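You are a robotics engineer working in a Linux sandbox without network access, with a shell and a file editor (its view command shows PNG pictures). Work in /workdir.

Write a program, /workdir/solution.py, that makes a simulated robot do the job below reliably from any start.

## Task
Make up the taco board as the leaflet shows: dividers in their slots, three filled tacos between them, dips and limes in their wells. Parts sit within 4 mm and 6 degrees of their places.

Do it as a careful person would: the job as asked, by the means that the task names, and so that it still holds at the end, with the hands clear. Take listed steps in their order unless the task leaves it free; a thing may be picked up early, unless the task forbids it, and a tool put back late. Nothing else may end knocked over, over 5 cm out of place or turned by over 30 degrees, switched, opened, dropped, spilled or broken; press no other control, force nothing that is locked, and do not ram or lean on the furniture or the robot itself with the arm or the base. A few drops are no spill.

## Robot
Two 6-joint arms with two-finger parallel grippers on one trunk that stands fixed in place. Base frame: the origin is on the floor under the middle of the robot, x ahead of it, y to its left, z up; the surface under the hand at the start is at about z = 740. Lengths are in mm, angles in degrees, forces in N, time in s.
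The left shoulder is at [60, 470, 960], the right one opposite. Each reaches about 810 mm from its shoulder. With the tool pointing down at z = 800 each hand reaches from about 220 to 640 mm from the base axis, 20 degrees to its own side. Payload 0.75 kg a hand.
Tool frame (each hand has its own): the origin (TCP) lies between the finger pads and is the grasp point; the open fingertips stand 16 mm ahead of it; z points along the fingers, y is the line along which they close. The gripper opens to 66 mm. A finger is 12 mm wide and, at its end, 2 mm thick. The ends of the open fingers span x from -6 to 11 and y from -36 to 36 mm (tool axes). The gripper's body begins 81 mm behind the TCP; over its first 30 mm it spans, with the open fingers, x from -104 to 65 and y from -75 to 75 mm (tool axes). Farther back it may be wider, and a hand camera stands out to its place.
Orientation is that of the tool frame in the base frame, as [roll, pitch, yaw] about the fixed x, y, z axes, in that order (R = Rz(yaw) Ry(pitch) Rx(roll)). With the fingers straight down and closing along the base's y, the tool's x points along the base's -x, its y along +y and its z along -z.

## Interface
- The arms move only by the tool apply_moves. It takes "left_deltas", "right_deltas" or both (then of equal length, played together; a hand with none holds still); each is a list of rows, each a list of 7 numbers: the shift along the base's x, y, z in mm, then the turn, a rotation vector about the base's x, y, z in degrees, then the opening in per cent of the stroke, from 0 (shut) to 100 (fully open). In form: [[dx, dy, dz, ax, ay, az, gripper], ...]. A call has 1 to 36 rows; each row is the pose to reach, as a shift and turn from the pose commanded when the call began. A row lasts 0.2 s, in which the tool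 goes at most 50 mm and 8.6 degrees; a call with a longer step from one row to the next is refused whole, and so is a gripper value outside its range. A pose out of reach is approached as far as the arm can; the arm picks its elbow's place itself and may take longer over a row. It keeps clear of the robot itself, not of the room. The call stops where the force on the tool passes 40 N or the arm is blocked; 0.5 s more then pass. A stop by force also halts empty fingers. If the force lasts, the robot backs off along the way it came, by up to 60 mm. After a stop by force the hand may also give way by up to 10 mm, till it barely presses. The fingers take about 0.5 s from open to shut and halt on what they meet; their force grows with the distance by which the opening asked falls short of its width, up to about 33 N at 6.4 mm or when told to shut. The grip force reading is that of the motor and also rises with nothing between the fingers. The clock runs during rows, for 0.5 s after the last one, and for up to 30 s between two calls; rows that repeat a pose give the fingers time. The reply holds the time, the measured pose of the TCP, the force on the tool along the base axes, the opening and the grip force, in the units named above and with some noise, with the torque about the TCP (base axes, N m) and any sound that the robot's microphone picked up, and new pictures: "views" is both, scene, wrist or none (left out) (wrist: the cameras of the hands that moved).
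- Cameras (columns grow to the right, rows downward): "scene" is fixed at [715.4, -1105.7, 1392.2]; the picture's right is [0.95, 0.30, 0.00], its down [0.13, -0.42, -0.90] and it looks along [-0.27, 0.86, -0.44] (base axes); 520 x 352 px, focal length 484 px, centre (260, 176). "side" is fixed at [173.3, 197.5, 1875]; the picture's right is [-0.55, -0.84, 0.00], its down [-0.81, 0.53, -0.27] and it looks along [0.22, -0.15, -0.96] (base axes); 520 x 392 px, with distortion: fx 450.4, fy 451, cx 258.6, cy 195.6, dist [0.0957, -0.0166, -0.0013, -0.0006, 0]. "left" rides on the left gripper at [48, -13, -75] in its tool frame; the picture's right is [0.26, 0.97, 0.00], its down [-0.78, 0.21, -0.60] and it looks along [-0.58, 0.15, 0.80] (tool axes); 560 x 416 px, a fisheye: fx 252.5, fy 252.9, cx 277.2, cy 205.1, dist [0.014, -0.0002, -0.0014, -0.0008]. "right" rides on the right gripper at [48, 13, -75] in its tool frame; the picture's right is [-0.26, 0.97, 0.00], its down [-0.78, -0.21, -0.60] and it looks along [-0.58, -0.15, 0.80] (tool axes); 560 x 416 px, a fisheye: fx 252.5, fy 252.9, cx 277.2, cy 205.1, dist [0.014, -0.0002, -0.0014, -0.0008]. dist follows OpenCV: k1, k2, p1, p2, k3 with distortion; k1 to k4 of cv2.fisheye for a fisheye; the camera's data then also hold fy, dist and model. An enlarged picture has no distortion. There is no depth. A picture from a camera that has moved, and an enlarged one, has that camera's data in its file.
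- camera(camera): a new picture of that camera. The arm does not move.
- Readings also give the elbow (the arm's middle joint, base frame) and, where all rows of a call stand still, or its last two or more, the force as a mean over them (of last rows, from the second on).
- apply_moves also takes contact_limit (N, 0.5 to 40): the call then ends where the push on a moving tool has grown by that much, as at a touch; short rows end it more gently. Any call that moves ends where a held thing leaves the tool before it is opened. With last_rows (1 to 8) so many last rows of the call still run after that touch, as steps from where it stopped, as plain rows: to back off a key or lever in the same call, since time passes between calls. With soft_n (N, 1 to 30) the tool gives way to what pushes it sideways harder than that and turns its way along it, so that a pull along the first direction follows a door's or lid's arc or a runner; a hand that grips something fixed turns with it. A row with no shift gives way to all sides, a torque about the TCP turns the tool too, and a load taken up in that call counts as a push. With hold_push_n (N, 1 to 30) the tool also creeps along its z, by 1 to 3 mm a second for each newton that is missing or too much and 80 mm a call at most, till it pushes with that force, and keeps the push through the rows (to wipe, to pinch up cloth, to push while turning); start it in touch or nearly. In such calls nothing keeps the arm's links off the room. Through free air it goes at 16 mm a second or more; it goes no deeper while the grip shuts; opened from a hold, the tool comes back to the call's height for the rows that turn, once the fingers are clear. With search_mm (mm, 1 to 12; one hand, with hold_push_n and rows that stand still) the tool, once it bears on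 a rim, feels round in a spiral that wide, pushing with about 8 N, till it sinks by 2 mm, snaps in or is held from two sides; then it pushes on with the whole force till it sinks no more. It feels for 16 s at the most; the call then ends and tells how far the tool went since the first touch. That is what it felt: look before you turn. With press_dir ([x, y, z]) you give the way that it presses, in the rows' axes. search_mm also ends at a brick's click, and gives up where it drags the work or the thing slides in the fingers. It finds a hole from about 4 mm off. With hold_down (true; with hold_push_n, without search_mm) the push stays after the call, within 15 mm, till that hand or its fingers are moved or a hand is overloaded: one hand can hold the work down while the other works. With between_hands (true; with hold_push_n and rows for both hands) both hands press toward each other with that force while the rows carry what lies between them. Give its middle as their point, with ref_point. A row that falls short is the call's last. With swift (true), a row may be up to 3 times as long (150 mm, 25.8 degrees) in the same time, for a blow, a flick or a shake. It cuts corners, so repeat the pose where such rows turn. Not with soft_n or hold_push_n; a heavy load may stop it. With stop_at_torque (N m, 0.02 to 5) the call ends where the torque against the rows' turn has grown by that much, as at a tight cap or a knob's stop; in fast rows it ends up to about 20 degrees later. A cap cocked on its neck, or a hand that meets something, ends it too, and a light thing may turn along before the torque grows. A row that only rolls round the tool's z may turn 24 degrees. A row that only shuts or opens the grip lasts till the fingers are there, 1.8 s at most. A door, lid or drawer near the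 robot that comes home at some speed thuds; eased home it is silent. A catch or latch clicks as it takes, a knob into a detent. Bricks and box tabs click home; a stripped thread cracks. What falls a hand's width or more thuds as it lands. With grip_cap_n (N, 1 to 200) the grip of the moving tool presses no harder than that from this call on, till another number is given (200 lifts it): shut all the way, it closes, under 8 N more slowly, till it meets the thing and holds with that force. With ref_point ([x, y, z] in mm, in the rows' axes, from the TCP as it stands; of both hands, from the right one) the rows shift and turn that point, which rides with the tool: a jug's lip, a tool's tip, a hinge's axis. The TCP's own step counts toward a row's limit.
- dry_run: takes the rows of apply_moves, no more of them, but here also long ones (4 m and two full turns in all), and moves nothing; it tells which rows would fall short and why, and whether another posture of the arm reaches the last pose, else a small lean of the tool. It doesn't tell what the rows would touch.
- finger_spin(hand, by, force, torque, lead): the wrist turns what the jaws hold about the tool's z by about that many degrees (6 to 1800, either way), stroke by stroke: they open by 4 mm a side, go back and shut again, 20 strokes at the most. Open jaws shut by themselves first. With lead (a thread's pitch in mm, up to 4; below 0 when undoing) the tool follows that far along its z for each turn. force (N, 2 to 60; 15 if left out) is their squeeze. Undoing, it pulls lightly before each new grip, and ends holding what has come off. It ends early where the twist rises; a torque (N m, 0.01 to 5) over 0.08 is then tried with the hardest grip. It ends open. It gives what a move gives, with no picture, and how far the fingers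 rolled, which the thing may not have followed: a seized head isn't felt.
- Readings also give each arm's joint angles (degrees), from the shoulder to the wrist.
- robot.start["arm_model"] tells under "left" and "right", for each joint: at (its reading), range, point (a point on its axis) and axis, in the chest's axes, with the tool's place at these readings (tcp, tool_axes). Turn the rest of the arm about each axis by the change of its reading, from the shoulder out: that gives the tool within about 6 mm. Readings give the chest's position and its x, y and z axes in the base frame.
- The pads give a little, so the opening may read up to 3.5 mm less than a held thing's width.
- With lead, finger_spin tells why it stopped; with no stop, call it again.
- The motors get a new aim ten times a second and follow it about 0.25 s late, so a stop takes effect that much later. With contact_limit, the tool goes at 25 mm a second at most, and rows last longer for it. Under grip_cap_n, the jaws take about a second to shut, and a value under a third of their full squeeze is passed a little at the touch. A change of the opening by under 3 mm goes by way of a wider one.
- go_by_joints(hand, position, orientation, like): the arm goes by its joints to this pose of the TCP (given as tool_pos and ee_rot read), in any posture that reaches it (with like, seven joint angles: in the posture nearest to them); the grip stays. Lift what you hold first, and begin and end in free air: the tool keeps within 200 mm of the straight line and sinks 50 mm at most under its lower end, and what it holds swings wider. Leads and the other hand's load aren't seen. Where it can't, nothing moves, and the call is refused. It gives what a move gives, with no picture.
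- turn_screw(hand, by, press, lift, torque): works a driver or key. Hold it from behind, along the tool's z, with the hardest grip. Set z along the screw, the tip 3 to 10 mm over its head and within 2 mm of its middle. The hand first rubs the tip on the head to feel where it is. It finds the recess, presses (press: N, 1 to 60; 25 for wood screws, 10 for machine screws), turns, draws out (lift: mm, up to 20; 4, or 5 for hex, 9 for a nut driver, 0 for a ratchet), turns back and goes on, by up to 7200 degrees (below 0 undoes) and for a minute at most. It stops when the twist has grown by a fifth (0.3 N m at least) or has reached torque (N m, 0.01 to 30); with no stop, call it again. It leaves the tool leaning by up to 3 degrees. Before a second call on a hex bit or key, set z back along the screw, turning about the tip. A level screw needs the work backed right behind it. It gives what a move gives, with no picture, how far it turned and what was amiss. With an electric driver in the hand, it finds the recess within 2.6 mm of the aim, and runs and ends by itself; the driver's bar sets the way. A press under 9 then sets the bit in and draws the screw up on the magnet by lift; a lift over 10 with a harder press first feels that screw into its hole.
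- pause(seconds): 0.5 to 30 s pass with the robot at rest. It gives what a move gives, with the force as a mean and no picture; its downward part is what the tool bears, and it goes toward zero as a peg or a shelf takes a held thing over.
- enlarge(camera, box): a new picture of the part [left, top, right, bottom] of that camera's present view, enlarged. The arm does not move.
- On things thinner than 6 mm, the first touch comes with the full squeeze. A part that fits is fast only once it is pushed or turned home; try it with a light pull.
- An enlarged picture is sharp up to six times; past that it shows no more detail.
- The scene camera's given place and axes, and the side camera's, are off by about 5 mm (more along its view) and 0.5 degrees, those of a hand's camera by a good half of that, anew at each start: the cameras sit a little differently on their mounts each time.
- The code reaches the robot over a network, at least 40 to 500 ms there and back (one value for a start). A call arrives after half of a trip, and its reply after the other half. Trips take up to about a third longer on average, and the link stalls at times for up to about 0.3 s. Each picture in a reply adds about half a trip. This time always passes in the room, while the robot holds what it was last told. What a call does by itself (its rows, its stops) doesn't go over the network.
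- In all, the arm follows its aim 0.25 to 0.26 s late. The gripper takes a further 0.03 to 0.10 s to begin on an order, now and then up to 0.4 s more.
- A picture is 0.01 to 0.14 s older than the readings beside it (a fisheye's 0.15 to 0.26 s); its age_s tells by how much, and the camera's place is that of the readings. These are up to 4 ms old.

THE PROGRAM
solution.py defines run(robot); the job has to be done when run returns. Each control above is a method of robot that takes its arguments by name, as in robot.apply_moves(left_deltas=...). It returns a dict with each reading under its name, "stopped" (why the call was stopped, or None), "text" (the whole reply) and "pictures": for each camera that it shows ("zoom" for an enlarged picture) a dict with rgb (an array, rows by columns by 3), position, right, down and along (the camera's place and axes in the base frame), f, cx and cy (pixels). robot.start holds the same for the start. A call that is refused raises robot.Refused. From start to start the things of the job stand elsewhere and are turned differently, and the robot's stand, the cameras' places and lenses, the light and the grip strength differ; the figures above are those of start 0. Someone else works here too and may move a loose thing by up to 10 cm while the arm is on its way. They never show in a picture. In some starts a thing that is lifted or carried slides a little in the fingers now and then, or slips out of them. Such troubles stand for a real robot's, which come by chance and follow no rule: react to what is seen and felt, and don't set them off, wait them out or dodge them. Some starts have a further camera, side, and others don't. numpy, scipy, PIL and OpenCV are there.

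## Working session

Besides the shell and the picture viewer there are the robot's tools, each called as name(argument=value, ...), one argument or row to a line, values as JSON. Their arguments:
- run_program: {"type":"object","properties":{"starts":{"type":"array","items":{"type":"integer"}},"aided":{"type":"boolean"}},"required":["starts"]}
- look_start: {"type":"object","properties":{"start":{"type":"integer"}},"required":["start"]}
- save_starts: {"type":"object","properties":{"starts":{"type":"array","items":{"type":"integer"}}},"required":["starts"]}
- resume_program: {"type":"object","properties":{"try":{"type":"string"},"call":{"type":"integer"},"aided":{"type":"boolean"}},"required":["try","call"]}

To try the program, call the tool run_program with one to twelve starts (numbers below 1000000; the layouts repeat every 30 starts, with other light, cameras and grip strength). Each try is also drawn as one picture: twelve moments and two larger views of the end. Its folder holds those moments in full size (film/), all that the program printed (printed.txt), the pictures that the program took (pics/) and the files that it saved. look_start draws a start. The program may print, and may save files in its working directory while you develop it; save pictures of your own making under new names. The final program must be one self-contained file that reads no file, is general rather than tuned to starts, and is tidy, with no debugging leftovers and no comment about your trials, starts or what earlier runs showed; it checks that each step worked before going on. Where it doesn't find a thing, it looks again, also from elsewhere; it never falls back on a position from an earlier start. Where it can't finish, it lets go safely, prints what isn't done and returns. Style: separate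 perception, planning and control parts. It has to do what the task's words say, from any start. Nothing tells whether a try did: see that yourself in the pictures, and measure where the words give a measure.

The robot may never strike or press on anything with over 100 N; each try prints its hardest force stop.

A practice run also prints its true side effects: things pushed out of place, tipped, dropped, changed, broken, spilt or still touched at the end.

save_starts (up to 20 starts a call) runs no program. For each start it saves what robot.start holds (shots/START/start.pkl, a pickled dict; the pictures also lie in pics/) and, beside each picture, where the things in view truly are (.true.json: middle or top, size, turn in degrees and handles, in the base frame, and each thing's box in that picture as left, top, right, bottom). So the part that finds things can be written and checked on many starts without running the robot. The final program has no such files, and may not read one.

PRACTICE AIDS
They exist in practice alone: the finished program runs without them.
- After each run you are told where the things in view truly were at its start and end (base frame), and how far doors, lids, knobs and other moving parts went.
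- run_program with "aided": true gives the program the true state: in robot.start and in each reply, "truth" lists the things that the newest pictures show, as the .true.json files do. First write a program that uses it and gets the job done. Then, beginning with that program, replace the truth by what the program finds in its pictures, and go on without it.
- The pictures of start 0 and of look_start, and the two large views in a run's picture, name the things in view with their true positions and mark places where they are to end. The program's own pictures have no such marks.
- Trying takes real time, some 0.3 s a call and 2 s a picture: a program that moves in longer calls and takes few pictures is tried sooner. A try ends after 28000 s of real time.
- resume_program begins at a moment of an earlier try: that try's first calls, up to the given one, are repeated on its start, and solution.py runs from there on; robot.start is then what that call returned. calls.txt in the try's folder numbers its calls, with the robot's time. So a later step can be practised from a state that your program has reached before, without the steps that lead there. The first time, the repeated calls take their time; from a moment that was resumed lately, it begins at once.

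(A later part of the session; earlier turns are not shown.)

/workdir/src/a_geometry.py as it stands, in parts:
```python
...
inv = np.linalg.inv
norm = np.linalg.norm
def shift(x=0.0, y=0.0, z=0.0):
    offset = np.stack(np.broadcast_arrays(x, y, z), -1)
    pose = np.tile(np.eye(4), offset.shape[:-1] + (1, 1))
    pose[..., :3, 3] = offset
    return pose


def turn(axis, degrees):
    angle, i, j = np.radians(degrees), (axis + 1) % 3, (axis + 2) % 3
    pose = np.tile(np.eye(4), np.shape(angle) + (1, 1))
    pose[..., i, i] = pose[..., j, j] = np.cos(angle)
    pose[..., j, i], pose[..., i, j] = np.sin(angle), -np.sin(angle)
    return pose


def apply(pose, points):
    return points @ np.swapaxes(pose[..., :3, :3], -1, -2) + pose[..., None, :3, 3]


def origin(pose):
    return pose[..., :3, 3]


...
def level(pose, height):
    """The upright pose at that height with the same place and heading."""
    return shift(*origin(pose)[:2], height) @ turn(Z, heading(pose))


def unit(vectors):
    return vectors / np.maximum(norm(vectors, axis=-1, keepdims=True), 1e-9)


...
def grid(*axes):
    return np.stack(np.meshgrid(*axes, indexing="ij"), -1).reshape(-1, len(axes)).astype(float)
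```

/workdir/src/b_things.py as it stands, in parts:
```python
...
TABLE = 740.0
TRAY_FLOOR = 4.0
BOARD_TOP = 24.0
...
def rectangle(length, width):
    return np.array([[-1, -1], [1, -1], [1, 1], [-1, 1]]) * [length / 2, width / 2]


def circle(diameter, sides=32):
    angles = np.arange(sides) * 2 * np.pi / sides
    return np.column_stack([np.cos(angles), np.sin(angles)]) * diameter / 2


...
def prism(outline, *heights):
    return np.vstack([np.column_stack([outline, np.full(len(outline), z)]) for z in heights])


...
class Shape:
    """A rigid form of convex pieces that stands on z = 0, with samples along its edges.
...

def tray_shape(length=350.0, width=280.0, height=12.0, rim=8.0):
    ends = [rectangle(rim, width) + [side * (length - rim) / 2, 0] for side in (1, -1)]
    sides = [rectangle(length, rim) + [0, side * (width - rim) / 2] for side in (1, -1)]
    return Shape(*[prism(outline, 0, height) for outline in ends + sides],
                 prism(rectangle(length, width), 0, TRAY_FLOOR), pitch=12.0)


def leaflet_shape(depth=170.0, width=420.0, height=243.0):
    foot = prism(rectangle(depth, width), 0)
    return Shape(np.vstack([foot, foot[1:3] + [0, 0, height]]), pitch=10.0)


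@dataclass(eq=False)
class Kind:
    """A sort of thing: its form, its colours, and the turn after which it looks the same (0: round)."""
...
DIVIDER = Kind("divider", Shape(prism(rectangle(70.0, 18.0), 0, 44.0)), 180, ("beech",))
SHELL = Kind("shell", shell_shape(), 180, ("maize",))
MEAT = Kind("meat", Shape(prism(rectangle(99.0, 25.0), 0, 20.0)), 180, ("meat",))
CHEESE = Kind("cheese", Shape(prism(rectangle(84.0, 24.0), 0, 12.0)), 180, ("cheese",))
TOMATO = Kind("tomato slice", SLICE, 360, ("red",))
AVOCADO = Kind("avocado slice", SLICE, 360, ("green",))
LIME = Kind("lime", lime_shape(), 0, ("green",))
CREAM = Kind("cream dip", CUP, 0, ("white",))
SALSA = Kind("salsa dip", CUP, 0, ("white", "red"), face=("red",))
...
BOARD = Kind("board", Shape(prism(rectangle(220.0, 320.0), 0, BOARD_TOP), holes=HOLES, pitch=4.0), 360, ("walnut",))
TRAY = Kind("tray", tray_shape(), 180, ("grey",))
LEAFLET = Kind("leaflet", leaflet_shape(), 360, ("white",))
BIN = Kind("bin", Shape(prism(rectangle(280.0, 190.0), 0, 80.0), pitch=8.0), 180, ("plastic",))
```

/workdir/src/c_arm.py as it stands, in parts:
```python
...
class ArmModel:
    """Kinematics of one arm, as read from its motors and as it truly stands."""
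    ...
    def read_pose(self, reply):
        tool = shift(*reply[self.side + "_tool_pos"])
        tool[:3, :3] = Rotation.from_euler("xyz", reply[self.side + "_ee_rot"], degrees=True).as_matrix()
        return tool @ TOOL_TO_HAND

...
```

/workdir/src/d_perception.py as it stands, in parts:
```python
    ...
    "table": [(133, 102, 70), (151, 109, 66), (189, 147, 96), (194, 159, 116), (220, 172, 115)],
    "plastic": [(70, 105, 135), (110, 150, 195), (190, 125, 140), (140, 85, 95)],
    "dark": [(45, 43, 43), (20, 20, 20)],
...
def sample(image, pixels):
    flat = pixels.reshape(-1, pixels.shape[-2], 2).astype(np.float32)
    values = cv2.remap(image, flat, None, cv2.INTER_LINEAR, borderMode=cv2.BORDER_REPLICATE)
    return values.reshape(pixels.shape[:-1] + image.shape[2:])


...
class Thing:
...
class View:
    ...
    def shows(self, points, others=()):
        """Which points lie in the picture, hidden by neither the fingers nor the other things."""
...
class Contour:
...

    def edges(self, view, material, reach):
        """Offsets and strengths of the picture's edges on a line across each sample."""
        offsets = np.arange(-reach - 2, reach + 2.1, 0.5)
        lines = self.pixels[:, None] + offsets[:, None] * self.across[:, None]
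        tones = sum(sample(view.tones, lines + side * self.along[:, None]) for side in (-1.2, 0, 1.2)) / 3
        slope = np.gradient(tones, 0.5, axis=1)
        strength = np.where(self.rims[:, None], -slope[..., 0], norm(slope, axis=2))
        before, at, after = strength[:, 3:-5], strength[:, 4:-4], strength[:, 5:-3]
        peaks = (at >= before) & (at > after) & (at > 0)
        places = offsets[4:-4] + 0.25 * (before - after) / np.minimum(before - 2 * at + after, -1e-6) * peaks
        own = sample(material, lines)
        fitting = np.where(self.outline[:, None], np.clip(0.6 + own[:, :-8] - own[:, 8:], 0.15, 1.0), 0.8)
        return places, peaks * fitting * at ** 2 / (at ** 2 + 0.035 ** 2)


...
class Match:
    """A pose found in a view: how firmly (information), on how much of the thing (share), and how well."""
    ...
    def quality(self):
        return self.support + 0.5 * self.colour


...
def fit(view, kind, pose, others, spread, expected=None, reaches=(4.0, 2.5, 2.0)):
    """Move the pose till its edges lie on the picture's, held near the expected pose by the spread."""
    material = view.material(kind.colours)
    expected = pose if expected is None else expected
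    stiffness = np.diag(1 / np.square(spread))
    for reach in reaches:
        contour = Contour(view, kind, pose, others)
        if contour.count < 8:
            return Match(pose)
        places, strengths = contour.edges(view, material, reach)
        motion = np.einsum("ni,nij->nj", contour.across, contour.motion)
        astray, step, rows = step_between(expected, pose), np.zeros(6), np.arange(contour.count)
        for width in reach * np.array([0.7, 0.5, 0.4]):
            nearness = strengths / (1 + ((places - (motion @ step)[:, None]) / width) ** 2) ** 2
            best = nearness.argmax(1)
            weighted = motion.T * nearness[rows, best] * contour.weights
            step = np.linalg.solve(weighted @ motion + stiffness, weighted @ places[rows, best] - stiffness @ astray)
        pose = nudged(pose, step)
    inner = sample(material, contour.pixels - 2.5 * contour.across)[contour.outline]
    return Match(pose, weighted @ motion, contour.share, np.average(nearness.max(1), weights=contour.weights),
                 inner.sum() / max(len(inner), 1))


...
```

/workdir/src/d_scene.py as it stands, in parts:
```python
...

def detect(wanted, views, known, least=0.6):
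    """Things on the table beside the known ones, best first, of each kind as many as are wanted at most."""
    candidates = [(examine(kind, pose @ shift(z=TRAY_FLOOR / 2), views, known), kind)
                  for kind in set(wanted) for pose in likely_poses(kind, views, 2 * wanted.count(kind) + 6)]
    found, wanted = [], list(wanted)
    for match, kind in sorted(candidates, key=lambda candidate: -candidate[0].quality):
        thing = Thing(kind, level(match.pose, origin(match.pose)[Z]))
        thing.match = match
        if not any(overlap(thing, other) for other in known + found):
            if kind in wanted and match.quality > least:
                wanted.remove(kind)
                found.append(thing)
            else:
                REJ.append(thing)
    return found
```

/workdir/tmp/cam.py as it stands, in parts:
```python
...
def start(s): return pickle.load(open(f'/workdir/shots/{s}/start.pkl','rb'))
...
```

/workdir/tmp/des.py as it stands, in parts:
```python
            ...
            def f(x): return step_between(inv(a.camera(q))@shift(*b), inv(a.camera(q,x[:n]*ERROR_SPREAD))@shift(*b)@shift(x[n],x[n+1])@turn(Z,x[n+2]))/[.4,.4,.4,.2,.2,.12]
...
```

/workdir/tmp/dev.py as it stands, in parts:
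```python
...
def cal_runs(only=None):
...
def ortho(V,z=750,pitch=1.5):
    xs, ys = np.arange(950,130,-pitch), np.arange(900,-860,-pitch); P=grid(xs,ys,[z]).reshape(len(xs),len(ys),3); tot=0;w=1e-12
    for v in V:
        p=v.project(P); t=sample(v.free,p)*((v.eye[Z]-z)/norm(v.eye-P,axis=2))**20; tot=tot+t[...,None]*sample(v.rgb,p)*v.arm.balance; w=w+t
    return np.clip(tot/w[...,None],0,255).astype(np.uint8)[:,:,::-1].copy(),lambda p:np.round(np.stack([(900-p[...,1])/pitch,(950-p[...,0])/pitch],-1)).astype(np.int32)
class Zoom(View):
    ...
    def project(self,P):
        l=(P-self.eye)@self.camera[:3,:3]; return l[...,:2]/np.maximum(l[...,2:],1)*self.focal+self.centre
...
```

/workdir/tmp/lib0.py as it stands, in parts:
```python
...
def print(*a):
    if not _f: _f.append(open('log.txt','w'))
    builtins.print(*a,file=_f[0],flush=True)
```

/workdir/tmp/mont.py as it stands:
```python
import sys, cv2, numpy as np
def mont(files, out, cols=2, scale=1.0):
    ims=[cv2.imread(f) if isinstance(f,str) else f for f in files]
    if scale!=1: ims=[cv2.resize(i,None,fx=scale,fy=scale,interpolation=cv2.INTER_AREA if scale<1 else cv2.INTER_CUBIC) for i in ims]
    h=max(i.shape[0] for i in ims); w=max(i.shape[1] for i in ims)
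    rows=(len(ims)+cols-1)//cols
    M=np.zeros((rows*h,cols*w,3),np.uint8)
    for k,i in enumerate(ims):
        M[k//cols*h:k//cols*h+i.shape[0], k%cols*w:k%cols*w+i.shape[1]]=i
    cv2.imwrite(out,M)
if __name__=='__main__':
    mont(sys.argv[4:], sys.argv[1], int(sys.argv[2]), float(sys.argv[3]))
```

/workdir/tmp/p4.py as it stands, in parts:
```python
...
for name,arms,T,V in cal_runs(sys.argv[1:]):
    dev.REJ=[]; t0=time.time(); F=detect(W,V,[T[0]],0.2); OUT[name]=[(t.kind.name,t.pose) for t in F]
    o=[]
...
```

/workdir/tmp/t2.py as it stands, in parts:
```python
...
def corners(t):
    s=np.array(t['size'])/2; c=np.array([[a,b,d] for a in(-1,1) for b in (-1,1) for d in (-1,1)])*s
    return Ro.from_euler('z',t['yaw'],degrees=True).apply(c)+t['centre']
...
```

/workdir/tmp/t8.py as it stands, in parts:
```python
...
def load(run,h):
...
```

View /workdir/tmp/a.png

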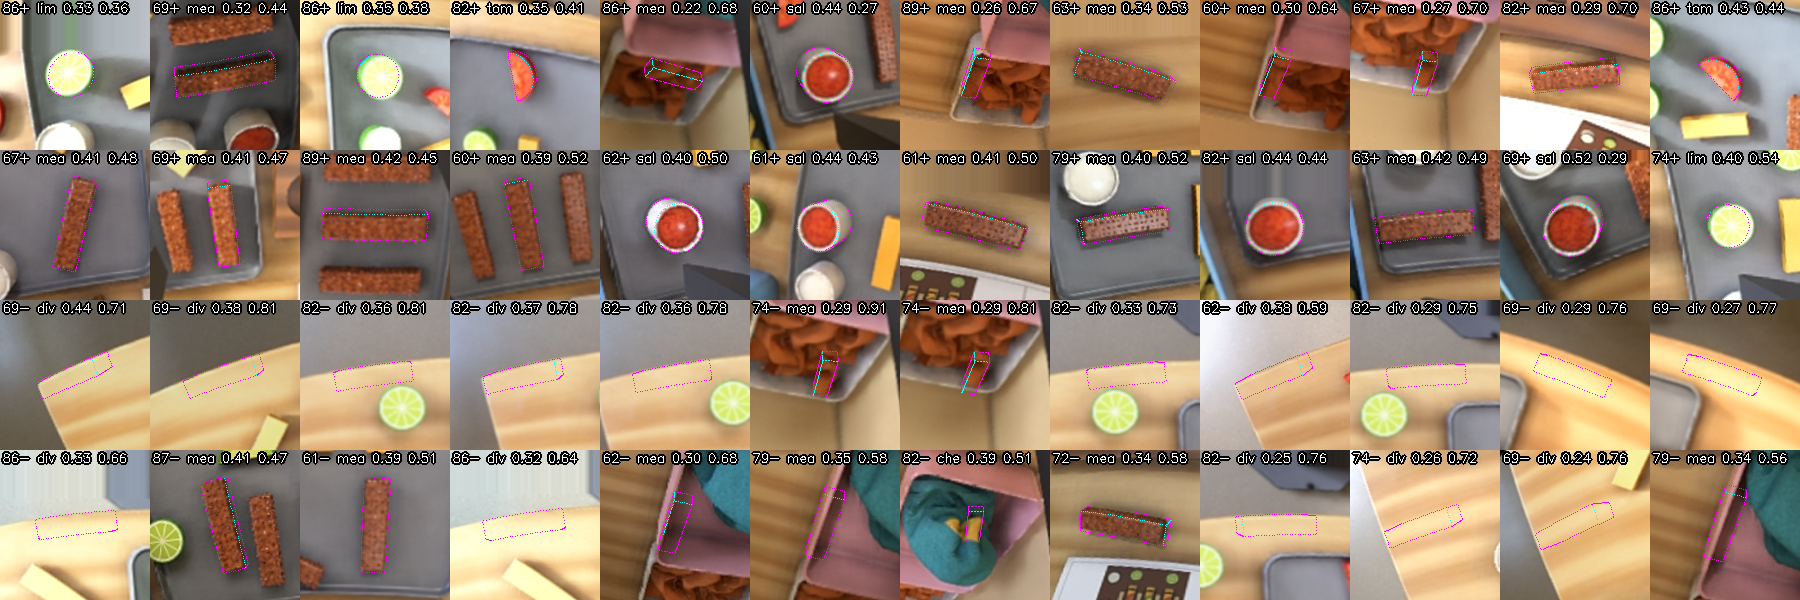

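```bash
cd /workdir; cat > tmp/p8.py <<'EOF'
from dev import *
from scipy.optimize import minimize, differential_evolution
ims=[]
def score(V,corners,edges):
    t=np.linspace(.1,.9,25)[:,None]; P=np.vstack([corners[a]*(1-t)+corners[b]*t for a,b in edges]); D=np.repeat([unit(corners[b]-corners[a]) for a,b in edges],25,0); s=0;n=50
    for v in V:
        p=v.project(P); x,y=(unit(v.project(P+D)-p)[:,::-1]*[1,-1]).T; f=sample(v.free,p)
        s+=((sample(v.g2,p)*np.c_[x*x-y*y,2*x*y]).sum(1)*f).sum(); n+=f.sum()
    return s/n
E4=[(0,1),(1,2),(2,3),(3,0)]
for name,arms,T,V in cal_runs(['60','79']):
    for v in V: v.g2=cv2.GaussianBlur(v.grain,(0,0),1.2)
    def binc(p): return apply(shift(p[0],p[1],740)@turn(Z,p[2]),prism(rectangle(p[3],p[4]),p[5]))
    def leaf(p): return apply(shift(p[0],p[1],740)@turn(Z,p[2]),np.array([[0,-p[3]/2,p[6]],[0,p[3]/2,p[6]],[p[4],p[3]/2,p[5]],[p[4],-p[3]/2,p[5]]]))
    for f,bd in((binc,[(590,690),(-520,-440),(-3,3),(260,360),(170,240),(60,160)]),(binc,[(590,690),(640,730),(-3,3),(260,360),(170,240),(60,160)]),(leaf,[(630,690),(40,150),(-5,5),(400,440),(100,220),(190,300),(0,10)])):
        c=np.array([np.mean(bd[0]),np.mean(bd[1]),800]); U=sorted([v for v in V if v.shows(c+grid([-80,0,80],[-80,0,80],[0])).mean()>.3],key=lambda v:norm(v.eye-c))[:8]
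        o=differential_evolution(lambda p:-score(U,f(p),E4),bd,seed=1,maxiter=60,popsize=14,polish=False); print(name,o.x.round(0),round(o.fun,2))
        for v in U[0:3:2]:
            im=v.rgb[:,:,::-1].copy(); C=f(o.x)
            for a,b in E4: cv2.polylines(im,[v.project(np.linspace(C[a],C[b],20)).round().astype(np.int32)],False,(0,255,0))
            ims.append(im)
mont(ims,'tmp/a.png',4,.75)
EOF
python3 tmp/p8.py
```

```text
60 [ 648. -476.    0.  284.  185.   71.] -0.69
60 [639. 686.  -0. 288. 184.  71.] -0.65
60 [659.  69.  -1. 422. 149. 267.   3.] -0.69
79 [ 651. -476.    0.  281.  185.   71.] -0.67
79 [644. 687.  -1. 288. 185.  70.] -0.65
79 [673. 129.   4. 421. 149. 266.   4.] -0.68
```

View /workdir/tmp/a.png

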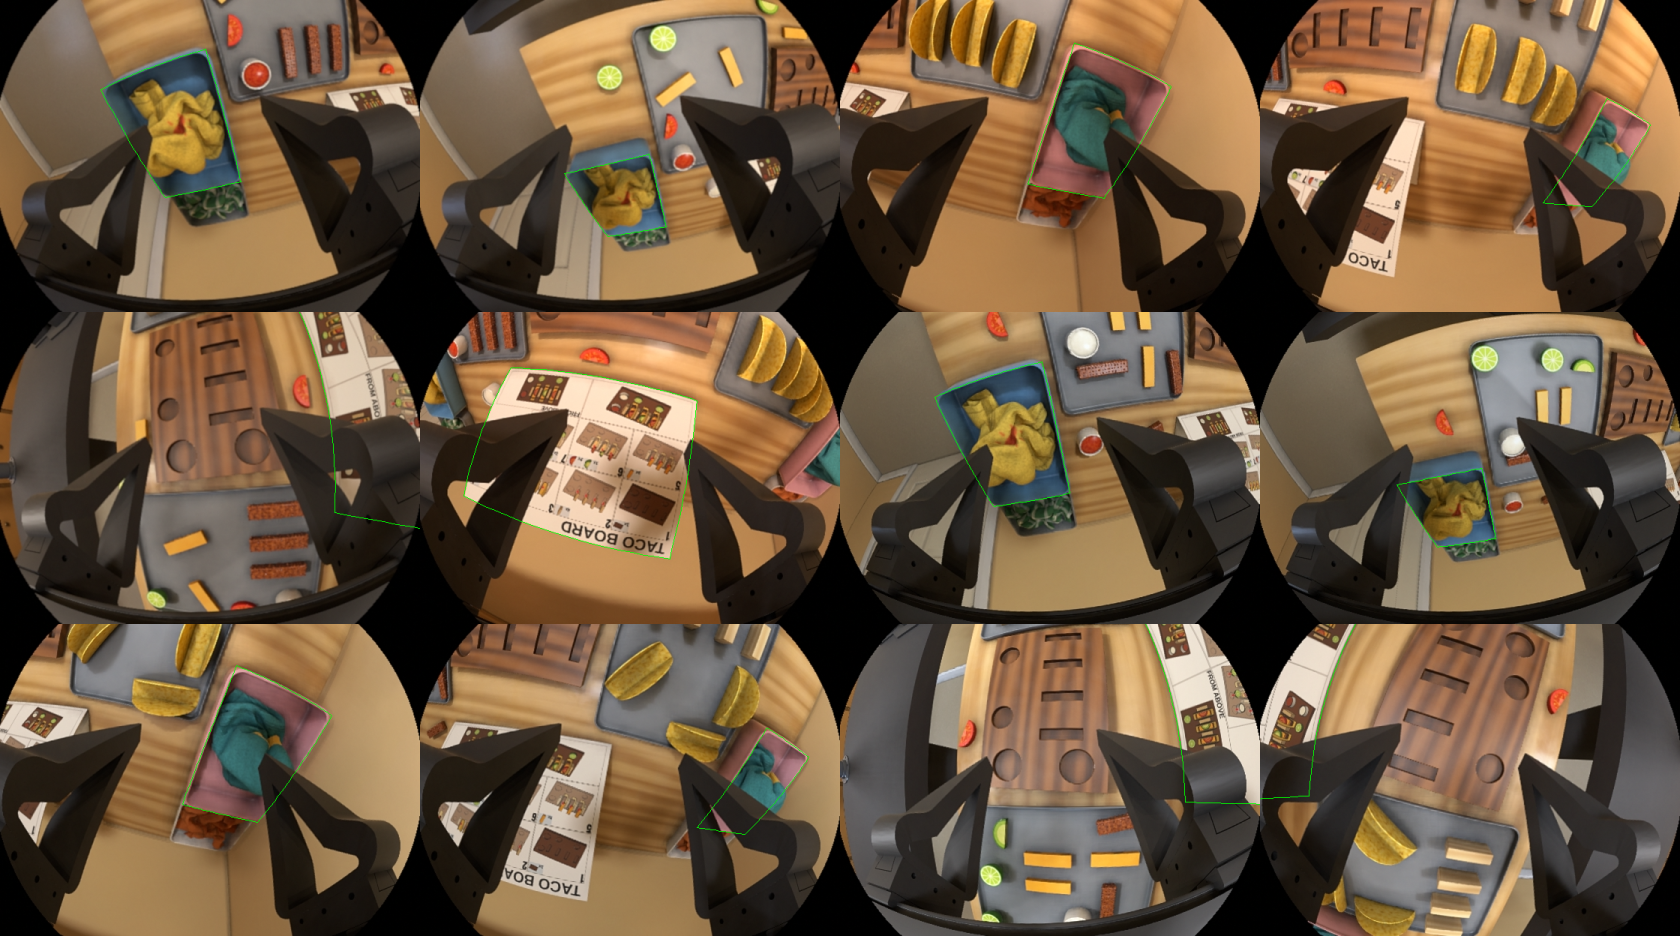

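```bash
cd /workdir; python3 - <<'EOF'
s=open('src/b_things.py').read()
s=s.replace('''def leaflet_shape(depth=170.0, width=420.0, height=243.0):
    foot = prism(rectangle(depth, width), 0)
    return Shape(np.vstack([foot, foot[1:3] + [0, 0, height]]), pitch=10.0)


''','')
s=s.replace('def tray_shape(length=350.0, width=280.0, height=12.0, rim=8.0)','def tray_shape(length=350.0, width=280.0, height=14.0, rim=5.0)')
s=s.replace('''TRAY = Kind("tray", tray_shape(), 180, ("grey",))
LEAFLET = Kind("leaflet", leaflet_shape(), 360, ("white",))
BIN = Kind("bin", Shape(prism(rectangle(280.0, 190.0), 0, 80.0), pitch=8.0), 180, ("plastic",))
''','''TRAY = Kind("tray", tray_shape(), 180, ("grey",))
SHEET = np.column_stack([rectangle(150.0, 421.0), [3.0, 266.0, 266.0, 3.0]])
LEAFLET = Kind("leaflet", Shape(np.vstack([SHEET, SHEET * [1, 1, 0]]), pitch=20.0), 360, ("white",))
BIN = Kind("bin", Shape(prism(rectangle(286.0, 185.0), 0, 71.0), pitch=20.0), 180, ("plastic",))
''')
s=s.replace('rectangle(99.0, 25.0), 0, 20.0','rectangle(97.0, 23.0), 0, 19.0')
open('src/b_things.py','w').write(s)
s=open('src/d_perception.py').read()
s=s.replace('''    inner = sample(material, contour.pixels - 2.5 * contour.across)[contour.outline]
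    return Match(pose, weighted @ motion, contour.share, np.average(nearness.max(1), weights=contour.weights),
                 inner.sum() / max(len(inner), 1))''','''    return Match(pose, weighted @ motion, contour.share, np.average(nearness.max(1), weights=contour.weights),
                 contour.contrast(material))''')
s=s.replace('''    def edges(self, view''','''    def contrast(self, material):
        """How much more of its material the picture shows inside the outline than around it."""
        if not self.outline.any():
            return 0.0
        rim, across = self.pixels[self.outline], self.across[self.outline]
        inside = rim + (rim.mean(0) - rim) * np.array([0.15, 0.35, 0.6])[:, None, None]
        return sample(material, inside).mean() - sample(material, rim + 4 * across).mean()

    def edges(self, view''')
s=s.replace('at ** 2 + 0.035 ** 2','at ** 2 + 0.028 ** 2').replace('self.support + 0.5 * self.colour','self.support + 0.7 * self.colour')
s=s.replace('[(70, 105, 135), (110, 150, 195), (190, 125, 140), (140, 85, 95)]','[(45, 75, 100), (70, 110, 145), (110, 150, 195), (185, 125, 135), (135, 85, 90)]')
open('src/d_perception.py','w').write(s)
s=open('src/d_scene.py').read()
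s+='''

def frame_scores(kind, frame, poses, views, margin):
    """How clearly an edge runs, and the kind's colour ends, along a four-sided frame at each pose."""
    sides = np.roll(frame, -1, 0) - frame
    outline = (frame + sides * np.linspace(0.12, 0.88, 5 if margin > 10 else 12)[:, None, None]).reshape(-1, 3)
    inward = np.resize(unit(np.roll(sides, -1, 0)), outline.shape) * margin
    total, weight = 0.0, 0.05
    for view in views:
        material = view.material(kind.colours)
        inner, outer = (view.project(apply(poses, outline + side * inward)) for side in (1, -1))
        trust = sample(view.free, inner) * sample(view.free, outer) * norm(inner - outer, axis=2) ** 2 / margin ** 2
        score = sample(material, inner) - sample(material, outer)
        if margin < 10:
            score += np.tanh(3 * norm(sample(view.tones, inner) - sample(view.tones, outer), axis=2))
        total, weight = total + trust * score, weight + trust
    return (total / weight).mean(1)


def find_frames(kind, frame, yaws, count, views):
    """Large things that show a four-sided frame, such as a rim, by a search from coarse to fine."""
    x, y, yaw = grid(np.arange(280, 900, 25), np.arange(-700, 850, 25), yaws).T
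    poses = shift(x, y, TABLE) @ turn(Z, yaw)
    scores = frame_scores(kind, frame, poses, views, 22.0)
    things = []
    while len(things) < count and scores.max() > 0.2:
        pose = poses[scores.argmax()]
        print(kind.name, round(scores.max(), 2), end=' ')
        scores[norm(origin(poses) - origin(pose), axis=1) < 1.5 * kind.shape.radius] = 0
        for span, margin in ((30, 12.0), (14, 6.0), (6, 3.5)):
            x, y, yaw = grid(*[np.linspace(-span, span, 7)] * 3).T
            near = pose @ shift(x, y) @ turn(Z, yaw / 3)
            pose = near[frame_scores(kind, frame, near, views, margin).argmax()]
        things.append(Thing(kind, pose))
    print('next', round(scores.max(), 2), end=' ')
    return things


def find_furniture(views):
    things = find_frames(LEAFLET, SHEET, (-12, 0, 12), 1, views)
    for kind in (TRAY, BIN):
        rim = prism(rectangle(*kind.shape.size[:2]), kind.shape.size[Z])
        things += find_frames(kind, rim, (0, 90), 2, views)
    return things
'''
open('src/d_scene.py','w').write(s)
EOF
cat > tmp/p9.py <<'EOF'
from dev import *
ims=[];OUT={}
for name,arms,T,V in cal_runs(sys.argv[1:]):
    t0=time.time(); F=find_furniture(V); print(name,round(time.time()-t0,1)); OUT[name]=[(t.kind.name,t.pose) for t in F]
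    im,px=ortho(V,z=754,pitch=3.4); im2,_=ortho(V,z=811,pitch=3.4)
    for t in F:
        P=px(apply(t.pose,prism(t.kind.shape.footprint,0)))
        if t.kind is BIN: x,y,w,h=cv2.boundingRect(P); sl=np.s_[max(y-6,0):y+h+6,max(x-6,0):x+w+6]; im[sl]=im2[sl]
    for t in F:
        for p in px(apply(t.pose,prism(t.kind.shape.footprint,0))): cv2.circle(im,p.tolist(),1,(0,255,0),-1)
    ims.append(im)
mont(ims,'tmp/a.png',3); pickle.dump(OUT,open('tmp/furn.pkl','wb'))
EOF
python3 tmp/p9.py
```

```text
leaflet 0.51 next 0.14 tray 0.81 tray 0.69 next 0.21 bin 0.8 bin 0.52 next 0.14 60 1.8
leaflet 0.48 next 0.12 tray 0.8 tray 0.68 next 0.29 bin 0.63 bin 0.47 next 0.1 62 2.0
leaflet 0.48 next 0.12 tray 0.87 tray 0.85 next 0.32 bin 0.65 bin 0.56 next 0.08 61 1.9
leaflet 0.58 next 0.15 tray 0.8 tray 0.77 next 0.28 bin 0.68 bin 0.59 next 0.09 63 1.9
leaflet 0.54 next 0.12 tray 0.87 tray 0.71 next 0.27 bin 0.74 bin 0.57 next 0.13 67 2.0
leaflet 0.62 next 0.16 tray 0.71 tray 0.64 next 0.25 bin 0.51 bin 0.42 next 0.06 69 2.0
leaflet 0.58 next 0.13 tray 0.83 tray 0.67 next 0.19 bin 0.71 bin 0.58 next 0.1 72 1.9
leaflet 0.52 next 0.11 tray 0.73 tray 0.67 next 0.26 bin 0.61 bin 0.56 next 0.09 74 1.9
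leaflet 0.64 next 0.16 tray 0.77 tray 0.72 next 0.25 bin 0.62 bin 0.47 next 0.08 75 1.8
leaflet 0.61 next 0.15 tray 0.61 tray 0.61 next 0.15 bin 0.75 bin 0.52 next 0.08 79 2.1
leaflet 0.58 next 0.12 tray 0.68 tray 0.65 next 0.25 bin 0.65 bin 0.49 next 0.17 82 1.8
leaflet 0.54 next 0.17 tray 0.77 tray 0.62 next 0.3 bin 0.63 bin 0.45 next 0.09 86 1.7
leaflet 0.63 next 0.13 tray 0.84 tray 0.82 next 0.27 bin 0.63 bin 0.6 next 0.11 87 1.7
leaflet 0.47 next 0.17 tray 0.71 tray 0.7 next 0.29 bin 0.71 bin 0.5 next 0.09 89 1.9
```

View /workdir/tmp/a.png

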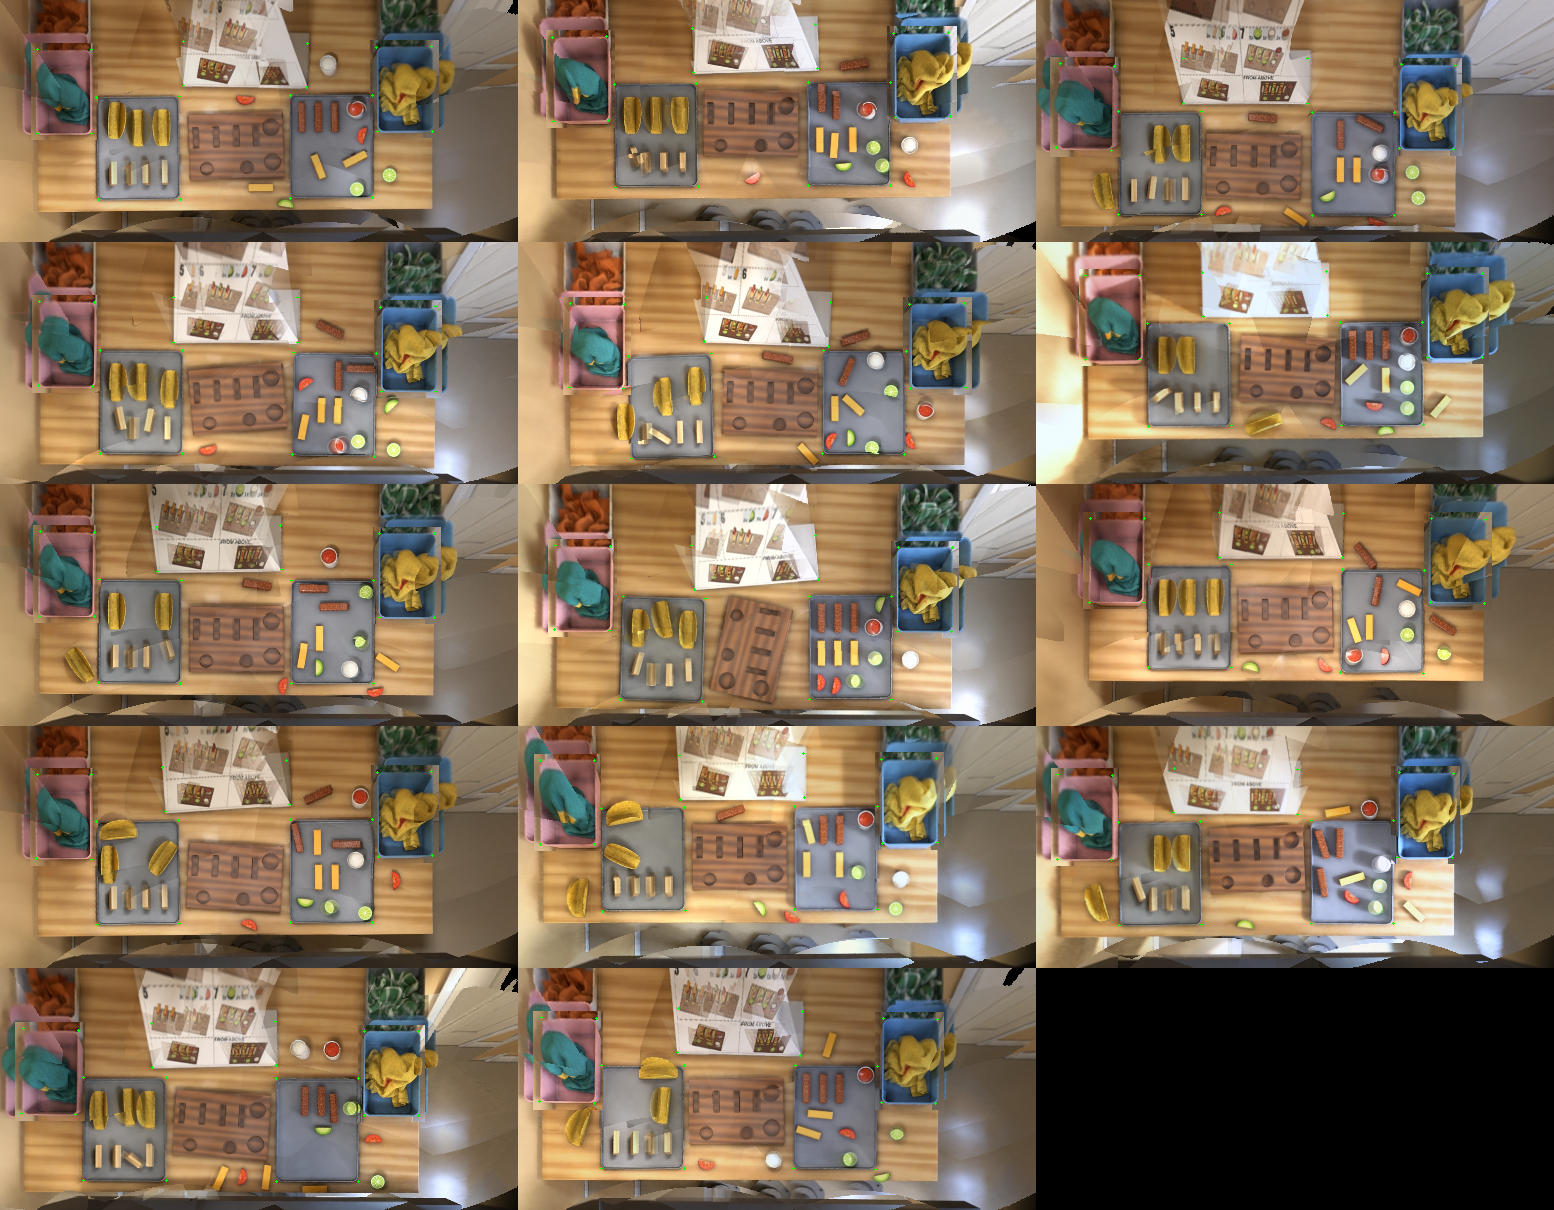

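```bash
cd /workdir; python3 - <<'EOF'
s=open('src/d_scene.py').read()
s=s.replace("        print(kind.name, round(scores.max(), 2), end=' ')\n","").replace("    print('next', round(scores.max(), 2), end=' ')\n","").replace('scores.max() > 0.2:','scores.max() > 0.25:')
s=s.replace('''def detect(wanted''','''def grounded(pose, things):
    """The pose, set on the table or on the tray or board that lies beneath it."""
    height = TABLE
    for thing in things:
        if thing.kind in FLOORS and np.all(abs(origin(inv(thing.pose) @ pose)[:2]) < thing.kind.shape.size[:2] / 2):
            height = TABLE + FLOORS[thing.kind]
    return level(pose, height)


def detect(wanted''')
s=s.replace('pose @ shift(z=TRAY_FLOOR / 2), views','grounded(pose, known), views').replace('Thing(kind, level(match.pose, origin(match.pose)[Z]))','Thing(kind, grounded(match.pose, known))').replace('for other in known + found):','for other in known + found if other.kind is not TRAY):')
open('src/d_scene.py','w').write(s)
open('src/b_things.py','a').write('FLOORS = {TRAY: TRAY_FLOOR, BOARD: BOARD_TOP}\n')
s=open('tmp/p4.py').read().replace('detect(W,V,[T[0]],0.2)','detect(W,V,[T[0]]+furn(name),0.2)'); open('tmp/p4.py','w').write(s)
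open('tmp/dev.py','a').write('''KN={k.name:k for k in(BOARD,TRAY,BIN,LEAFLET,DIVIDER,SHELL,MEAT,CHEESE,TOMATO,AVOCADO,LIME,CREAM,SALSA)}
def furn(name): return [Thing(KN[n],p) for n,p in pickle.load(open('/workdir/tmp/furn.pkl','rb'))[name]]
''')
EOF
python3 tmp/p4.py
```

```text
60 div 0.97/0.47 she 0.98/0.00 mea 0.94/0.33 che 1.13/0.00 tom 1.12/0.43 avo 1.25/0.00 lim 1.30/0.00 cre 1.02/0.27 sal 0.78/0.00 7
62 div 0.74/0.58 she 0.97/0.00 mea 0.99/0.61 che 1.16/0.00 tom 1.19/0.00 avo 1.28/0.00 lim 1.09/0.00 cre 1.04/0.15 sal 0.84/0.00 6
61 div 0.90/0.39 she 0.94/0.00 mea 0.99/0.78 che 1.11/0.00 tom 0.87/0.00 avo 1.32/0.00 lim 1.41/0.00 cre 1.01/0.18 sal 0.79/0.00 6
63 div 1.01/0.36 she 0.97/0.00 mea 0.85/0.79! che 1.08/0.00 tom 1.10/0.00 avo 1.24/0.00 lim 0.96/0.00 cre 1.08/0.41 sal 0.88/0.00 5
67 div 0.92/0.43 she 1.02/0.00 mea 0.95/0.63 che 1.18/0.00 tom 1.12/0.59 avo 1.23/0.00 lim 1.26/0.00 cre 0.98/0.39 sal 1.07/0.36 6
69 div 0.86/0.68 she 0.95/0.00 mea 0.86/0.27 che 1.04/0.00 tom 0.85/0.69 avo 1.35/0.00 lim 1.15/0.00 cre 1.09/0.33 sal 0.93/0.00 6
72 div 0.96/0.41 she 1.05/0.00 mea 1.08/0.39 che 1.25/0.00 tom 1.27/0.00 avo 1.23/0.00 lim 1.18/0.00 cre 0.89/0.28 sal 0.97/0.00 6
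74 div 0.99/0.50 she 0.96/0.00 mea 1.02/0.81 che 1.16/0.00 tom 1.13/0.43 avo 1.13/0.00 lim 0.94/0.00 cre 1.07/0.35 sal 1.16/0.00 6
75 div 0.83/0.37 she 0.90/0.00 mea 1.06/0.47 che 1.20/0.00 tom 1.00/0.00 avo 1.06/0.00 lim 1.18/0.00 cre 0.96/0.20 sal 0.87/0.00 7
79 div 1.02/0.28 she 1.11/0.00 mea 0.97/0.37 che 1.21/0.00 tom 1.25/0.00 avo 1.20/0.00 lim 1.03/0.00 cre 0.92/0.17 sal 1.00/0.00 7
82 div 1.02/0.74 she 1.09/0.00 mea 1.08/0.52 che 1.14/0.00 tom 0.81/0.00 avo 1.31/0.00 lim 1.12/0.00 cre 0.79/0.38 sal 0.86/0.00 7
86 div 0.81/0.50 she 0.95/0.00 mea 0.88/0.75 che 1.13/0.00!? tom 0.74/0.00 avo 1.30/0.49 lim 0.59/0.00 cre 1.07/0.47 sal 0.92/0.00 6
87 div 0.95/0.45 she 0.75/0.00 mea 1.02/0.69 che 1.19/0.00 tom 1.26/0.19 avo 1.37/0.00 lim 1.05/0.00 cre 1.10/0.36 sal 0.94/0.00 6
89 div 0.89/0.27 she 0.82/0.00! mea 0.92/0.80 che 1.08/0.00 tom 1.14/0.41 avo 1.33/0.00 lim 1.18/0.00 cre 1.04/0.38 sal 0.91/0.00 7
```

```bash
cd /workdir; cat > tmp/p10.py <<'EOF'
from dev import *
L=pickle.load(open('runs/006_start25/log.pkl','rb')); st=pickle.load(open('shots/25/start.pkl','rb')); ims=[]
for l in L[30:]:
    if 'zoom' not in (l['r'].get('pictures') or {}): 
        if 'left_tool_pos' in l['r']: last=l['r']
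        continue
    if l['kw']['camera'] in('left','right') and l['n']<35: continue
    v=Zoom(l['r']['pictures']['zoom']); im=(255*(v.rgb[:,:,::-1]/255)**.55).astype(np.uint8).copy(); print(l['n'],l['kw'])
    for s in('left','right'):
        if s==l['kw']['camera']: continue
        H=ArmModel(s,st).read_pose(last); C=grid([-65,104],[-75,75],[97,127])
        for a,b in itertools.combinations(C,2):
            if (a!=b).sum()==1: p=v.project(apply(H,np.array([a,b]))).round().astype(int); cv2.line(im,p[0].tolist(),p[1].tolist(),(0,255,0))
        p=v.project(apply(H,np.array([[0,0,0],[0,0,215.7]]))).round().astype(int); cv2.line(im,p[0].tolist(),p[1].tolist(),(0,0,255))
    ims.append(im)
ims.append((255*(st['pictures']['scene']['rgb'][:,:,::-1]/255)**.6).astype(np.uint8))
mont(ims,'tmp/a.png',3)
EOF
python3 tmp/p10.py
```

```text
31 {'camera': 'scene', 'box': [169.75736354560456, 25.04183364184881, 394.92105476944164, 177.46033231644623]}
33 {'camera': 'scene', 'box': [168.6472117025685, 28.345739003391998, 393.92505785783055, 180.84151178541552]}
35 {'camera': 'scene', 'box': [168.92781623777637, 28.10446519253614, 394.1344819315208, 180.55205427753236]}
37 {'camera': 'scene', 'box': [169.808404804262, 28.292847311727755, 395.21070217180073, 180.87286399129243]}
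38 {'camera': 'scene', 'box': [92.78193204215583, 0.0, 473.5612197529143, 194.70003769536407]}
41 {'camera': 'left', 'box': [264.1887182239944, 3.896291235455422, 446.3272568233395, 186.03482983480052]}
42 {'camera': 'left', 'box': [418.1505251918372, 32.28404938222981, 560.0, 210.92580856601455]}
```

View /workdir/tmp/a.png

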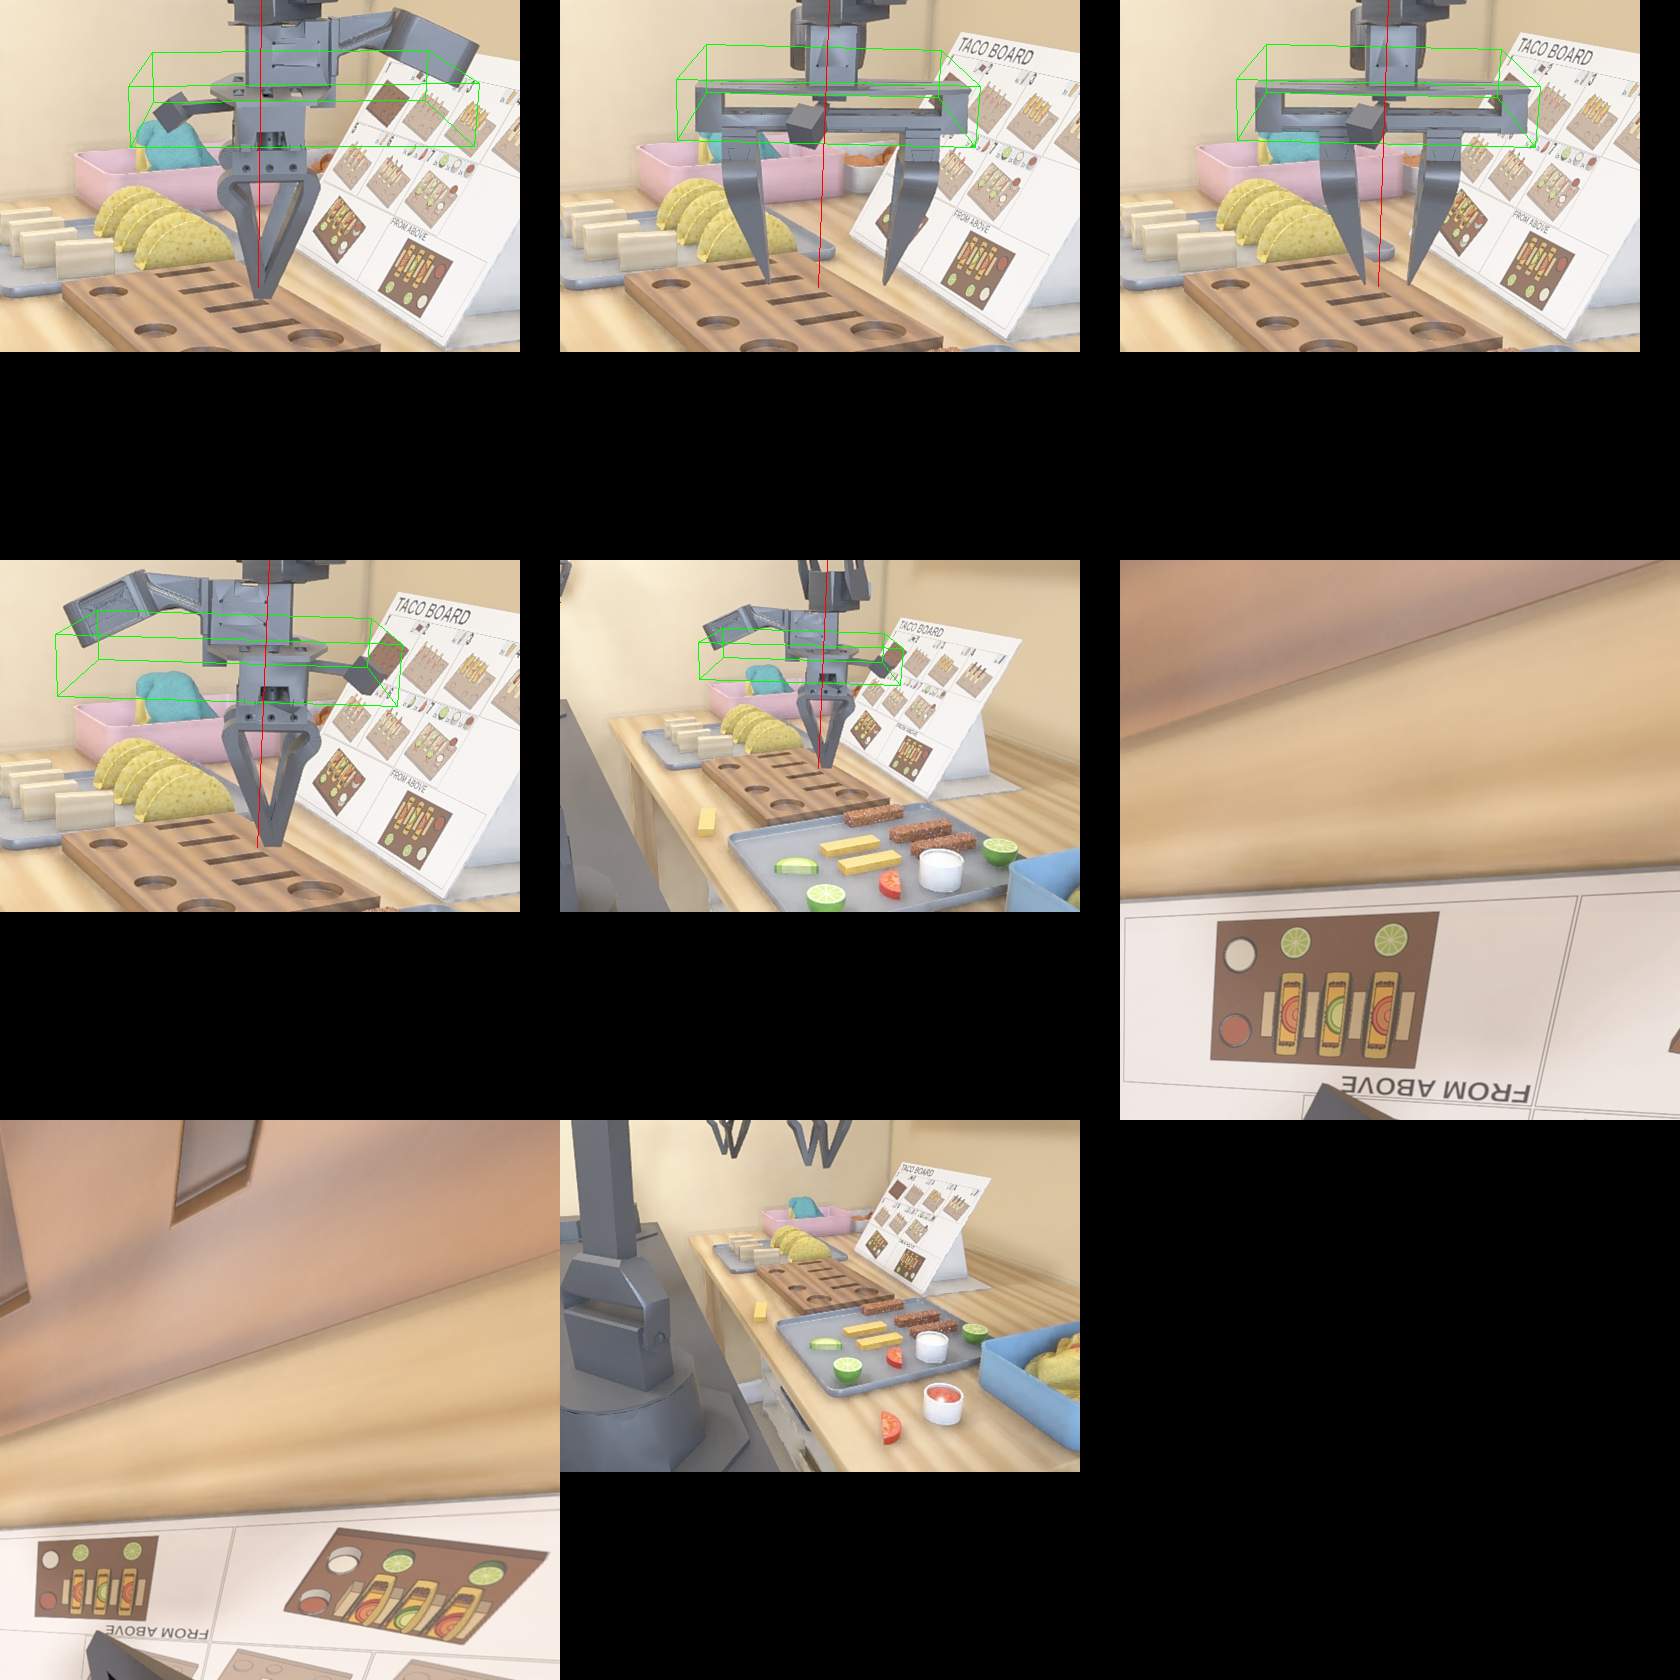

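```bash
cd /workdir; cat > tmp/p11.py <<'EOF'
from dev import *
xs,zs=np.arange(60,200,2.),np.arange(740,940,2.); ys=np.linspace(-350,350,30); G=grid(xs,zs); S=0;N=1
P=np.stack(np.broadcast_arrays(G[:,:1],ys[None],G[:,1:]),-1)
for name,arms,T,V in cal_runs(['60','61','87','79','63','72']):
    for v in V:
        p=v.project(P); x,y=np.moveaxis(unit(v.project(P+[0,1,0])-p)[...,::-1]*[1,-1],-1,0); f=sample(v.free,p)
        S=S+((sample(v.grain,p)*np.stack([x*x-y*y,2*x*y],-1)).sum(2)*f).sum(1); N=N+f.sum(1)
R=(S/(N+200)).reshape(len(xs),len(zs)); cv2.imwrite('tmp/a.png',cv2.resize(np.clip(R.T[::-1]/R.max()*255,0,255).astype(np.uint8),None,fx=4,fy=4))
for _ in range(5):
    i,j=np.unravel_index(R.argmax(),R.shape); print(xs[i],zs[j],R[i,j].round(2)); R[max(i-5,0):i+6,max(j-10,0):j+11]=0
EOF
python3 tmp/p11.py
```

```text
172.0 766.0 0.46
178.0 834.0 0.45
160.0 754.0 0.42
190.0 842.0 0.41
184.0 778.0 0.38
```

```bash
cd /workdir; cat >> tmp/p11.py <<'EOF'
ims=[cv2.imread('tmp/a.png')]
for name,arms,T,V in cal_runs(['61']):
    for v in sorted(V,key=lambda v:-v.shows(grid([150],np.arange(-600,600,20),[840])).sum())[:5]:
        im=(255*(v.rgb[:,:,::-1]/255)**.55).astype(np.uint8).copy()
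        for x,z,c in((178,834,(0,255,0)),(140,880,(0,0,255)),(140,830,(255,0,0))):
            for p in v.project(grid([x],np.arange(-600,601,25),[z])): cv2.circle(im,p.round().astype(int).tolist(),1,c,-1)
        cv2.putText(im,str(v.eye.round()),(5,15),0,.5,(255,255,255)); ims.append(im)
mont(ims,'tmp/a.png',3,.9)
EOF
python3 tmp/p11.py >/dev/null
```

```text
(no output)
```

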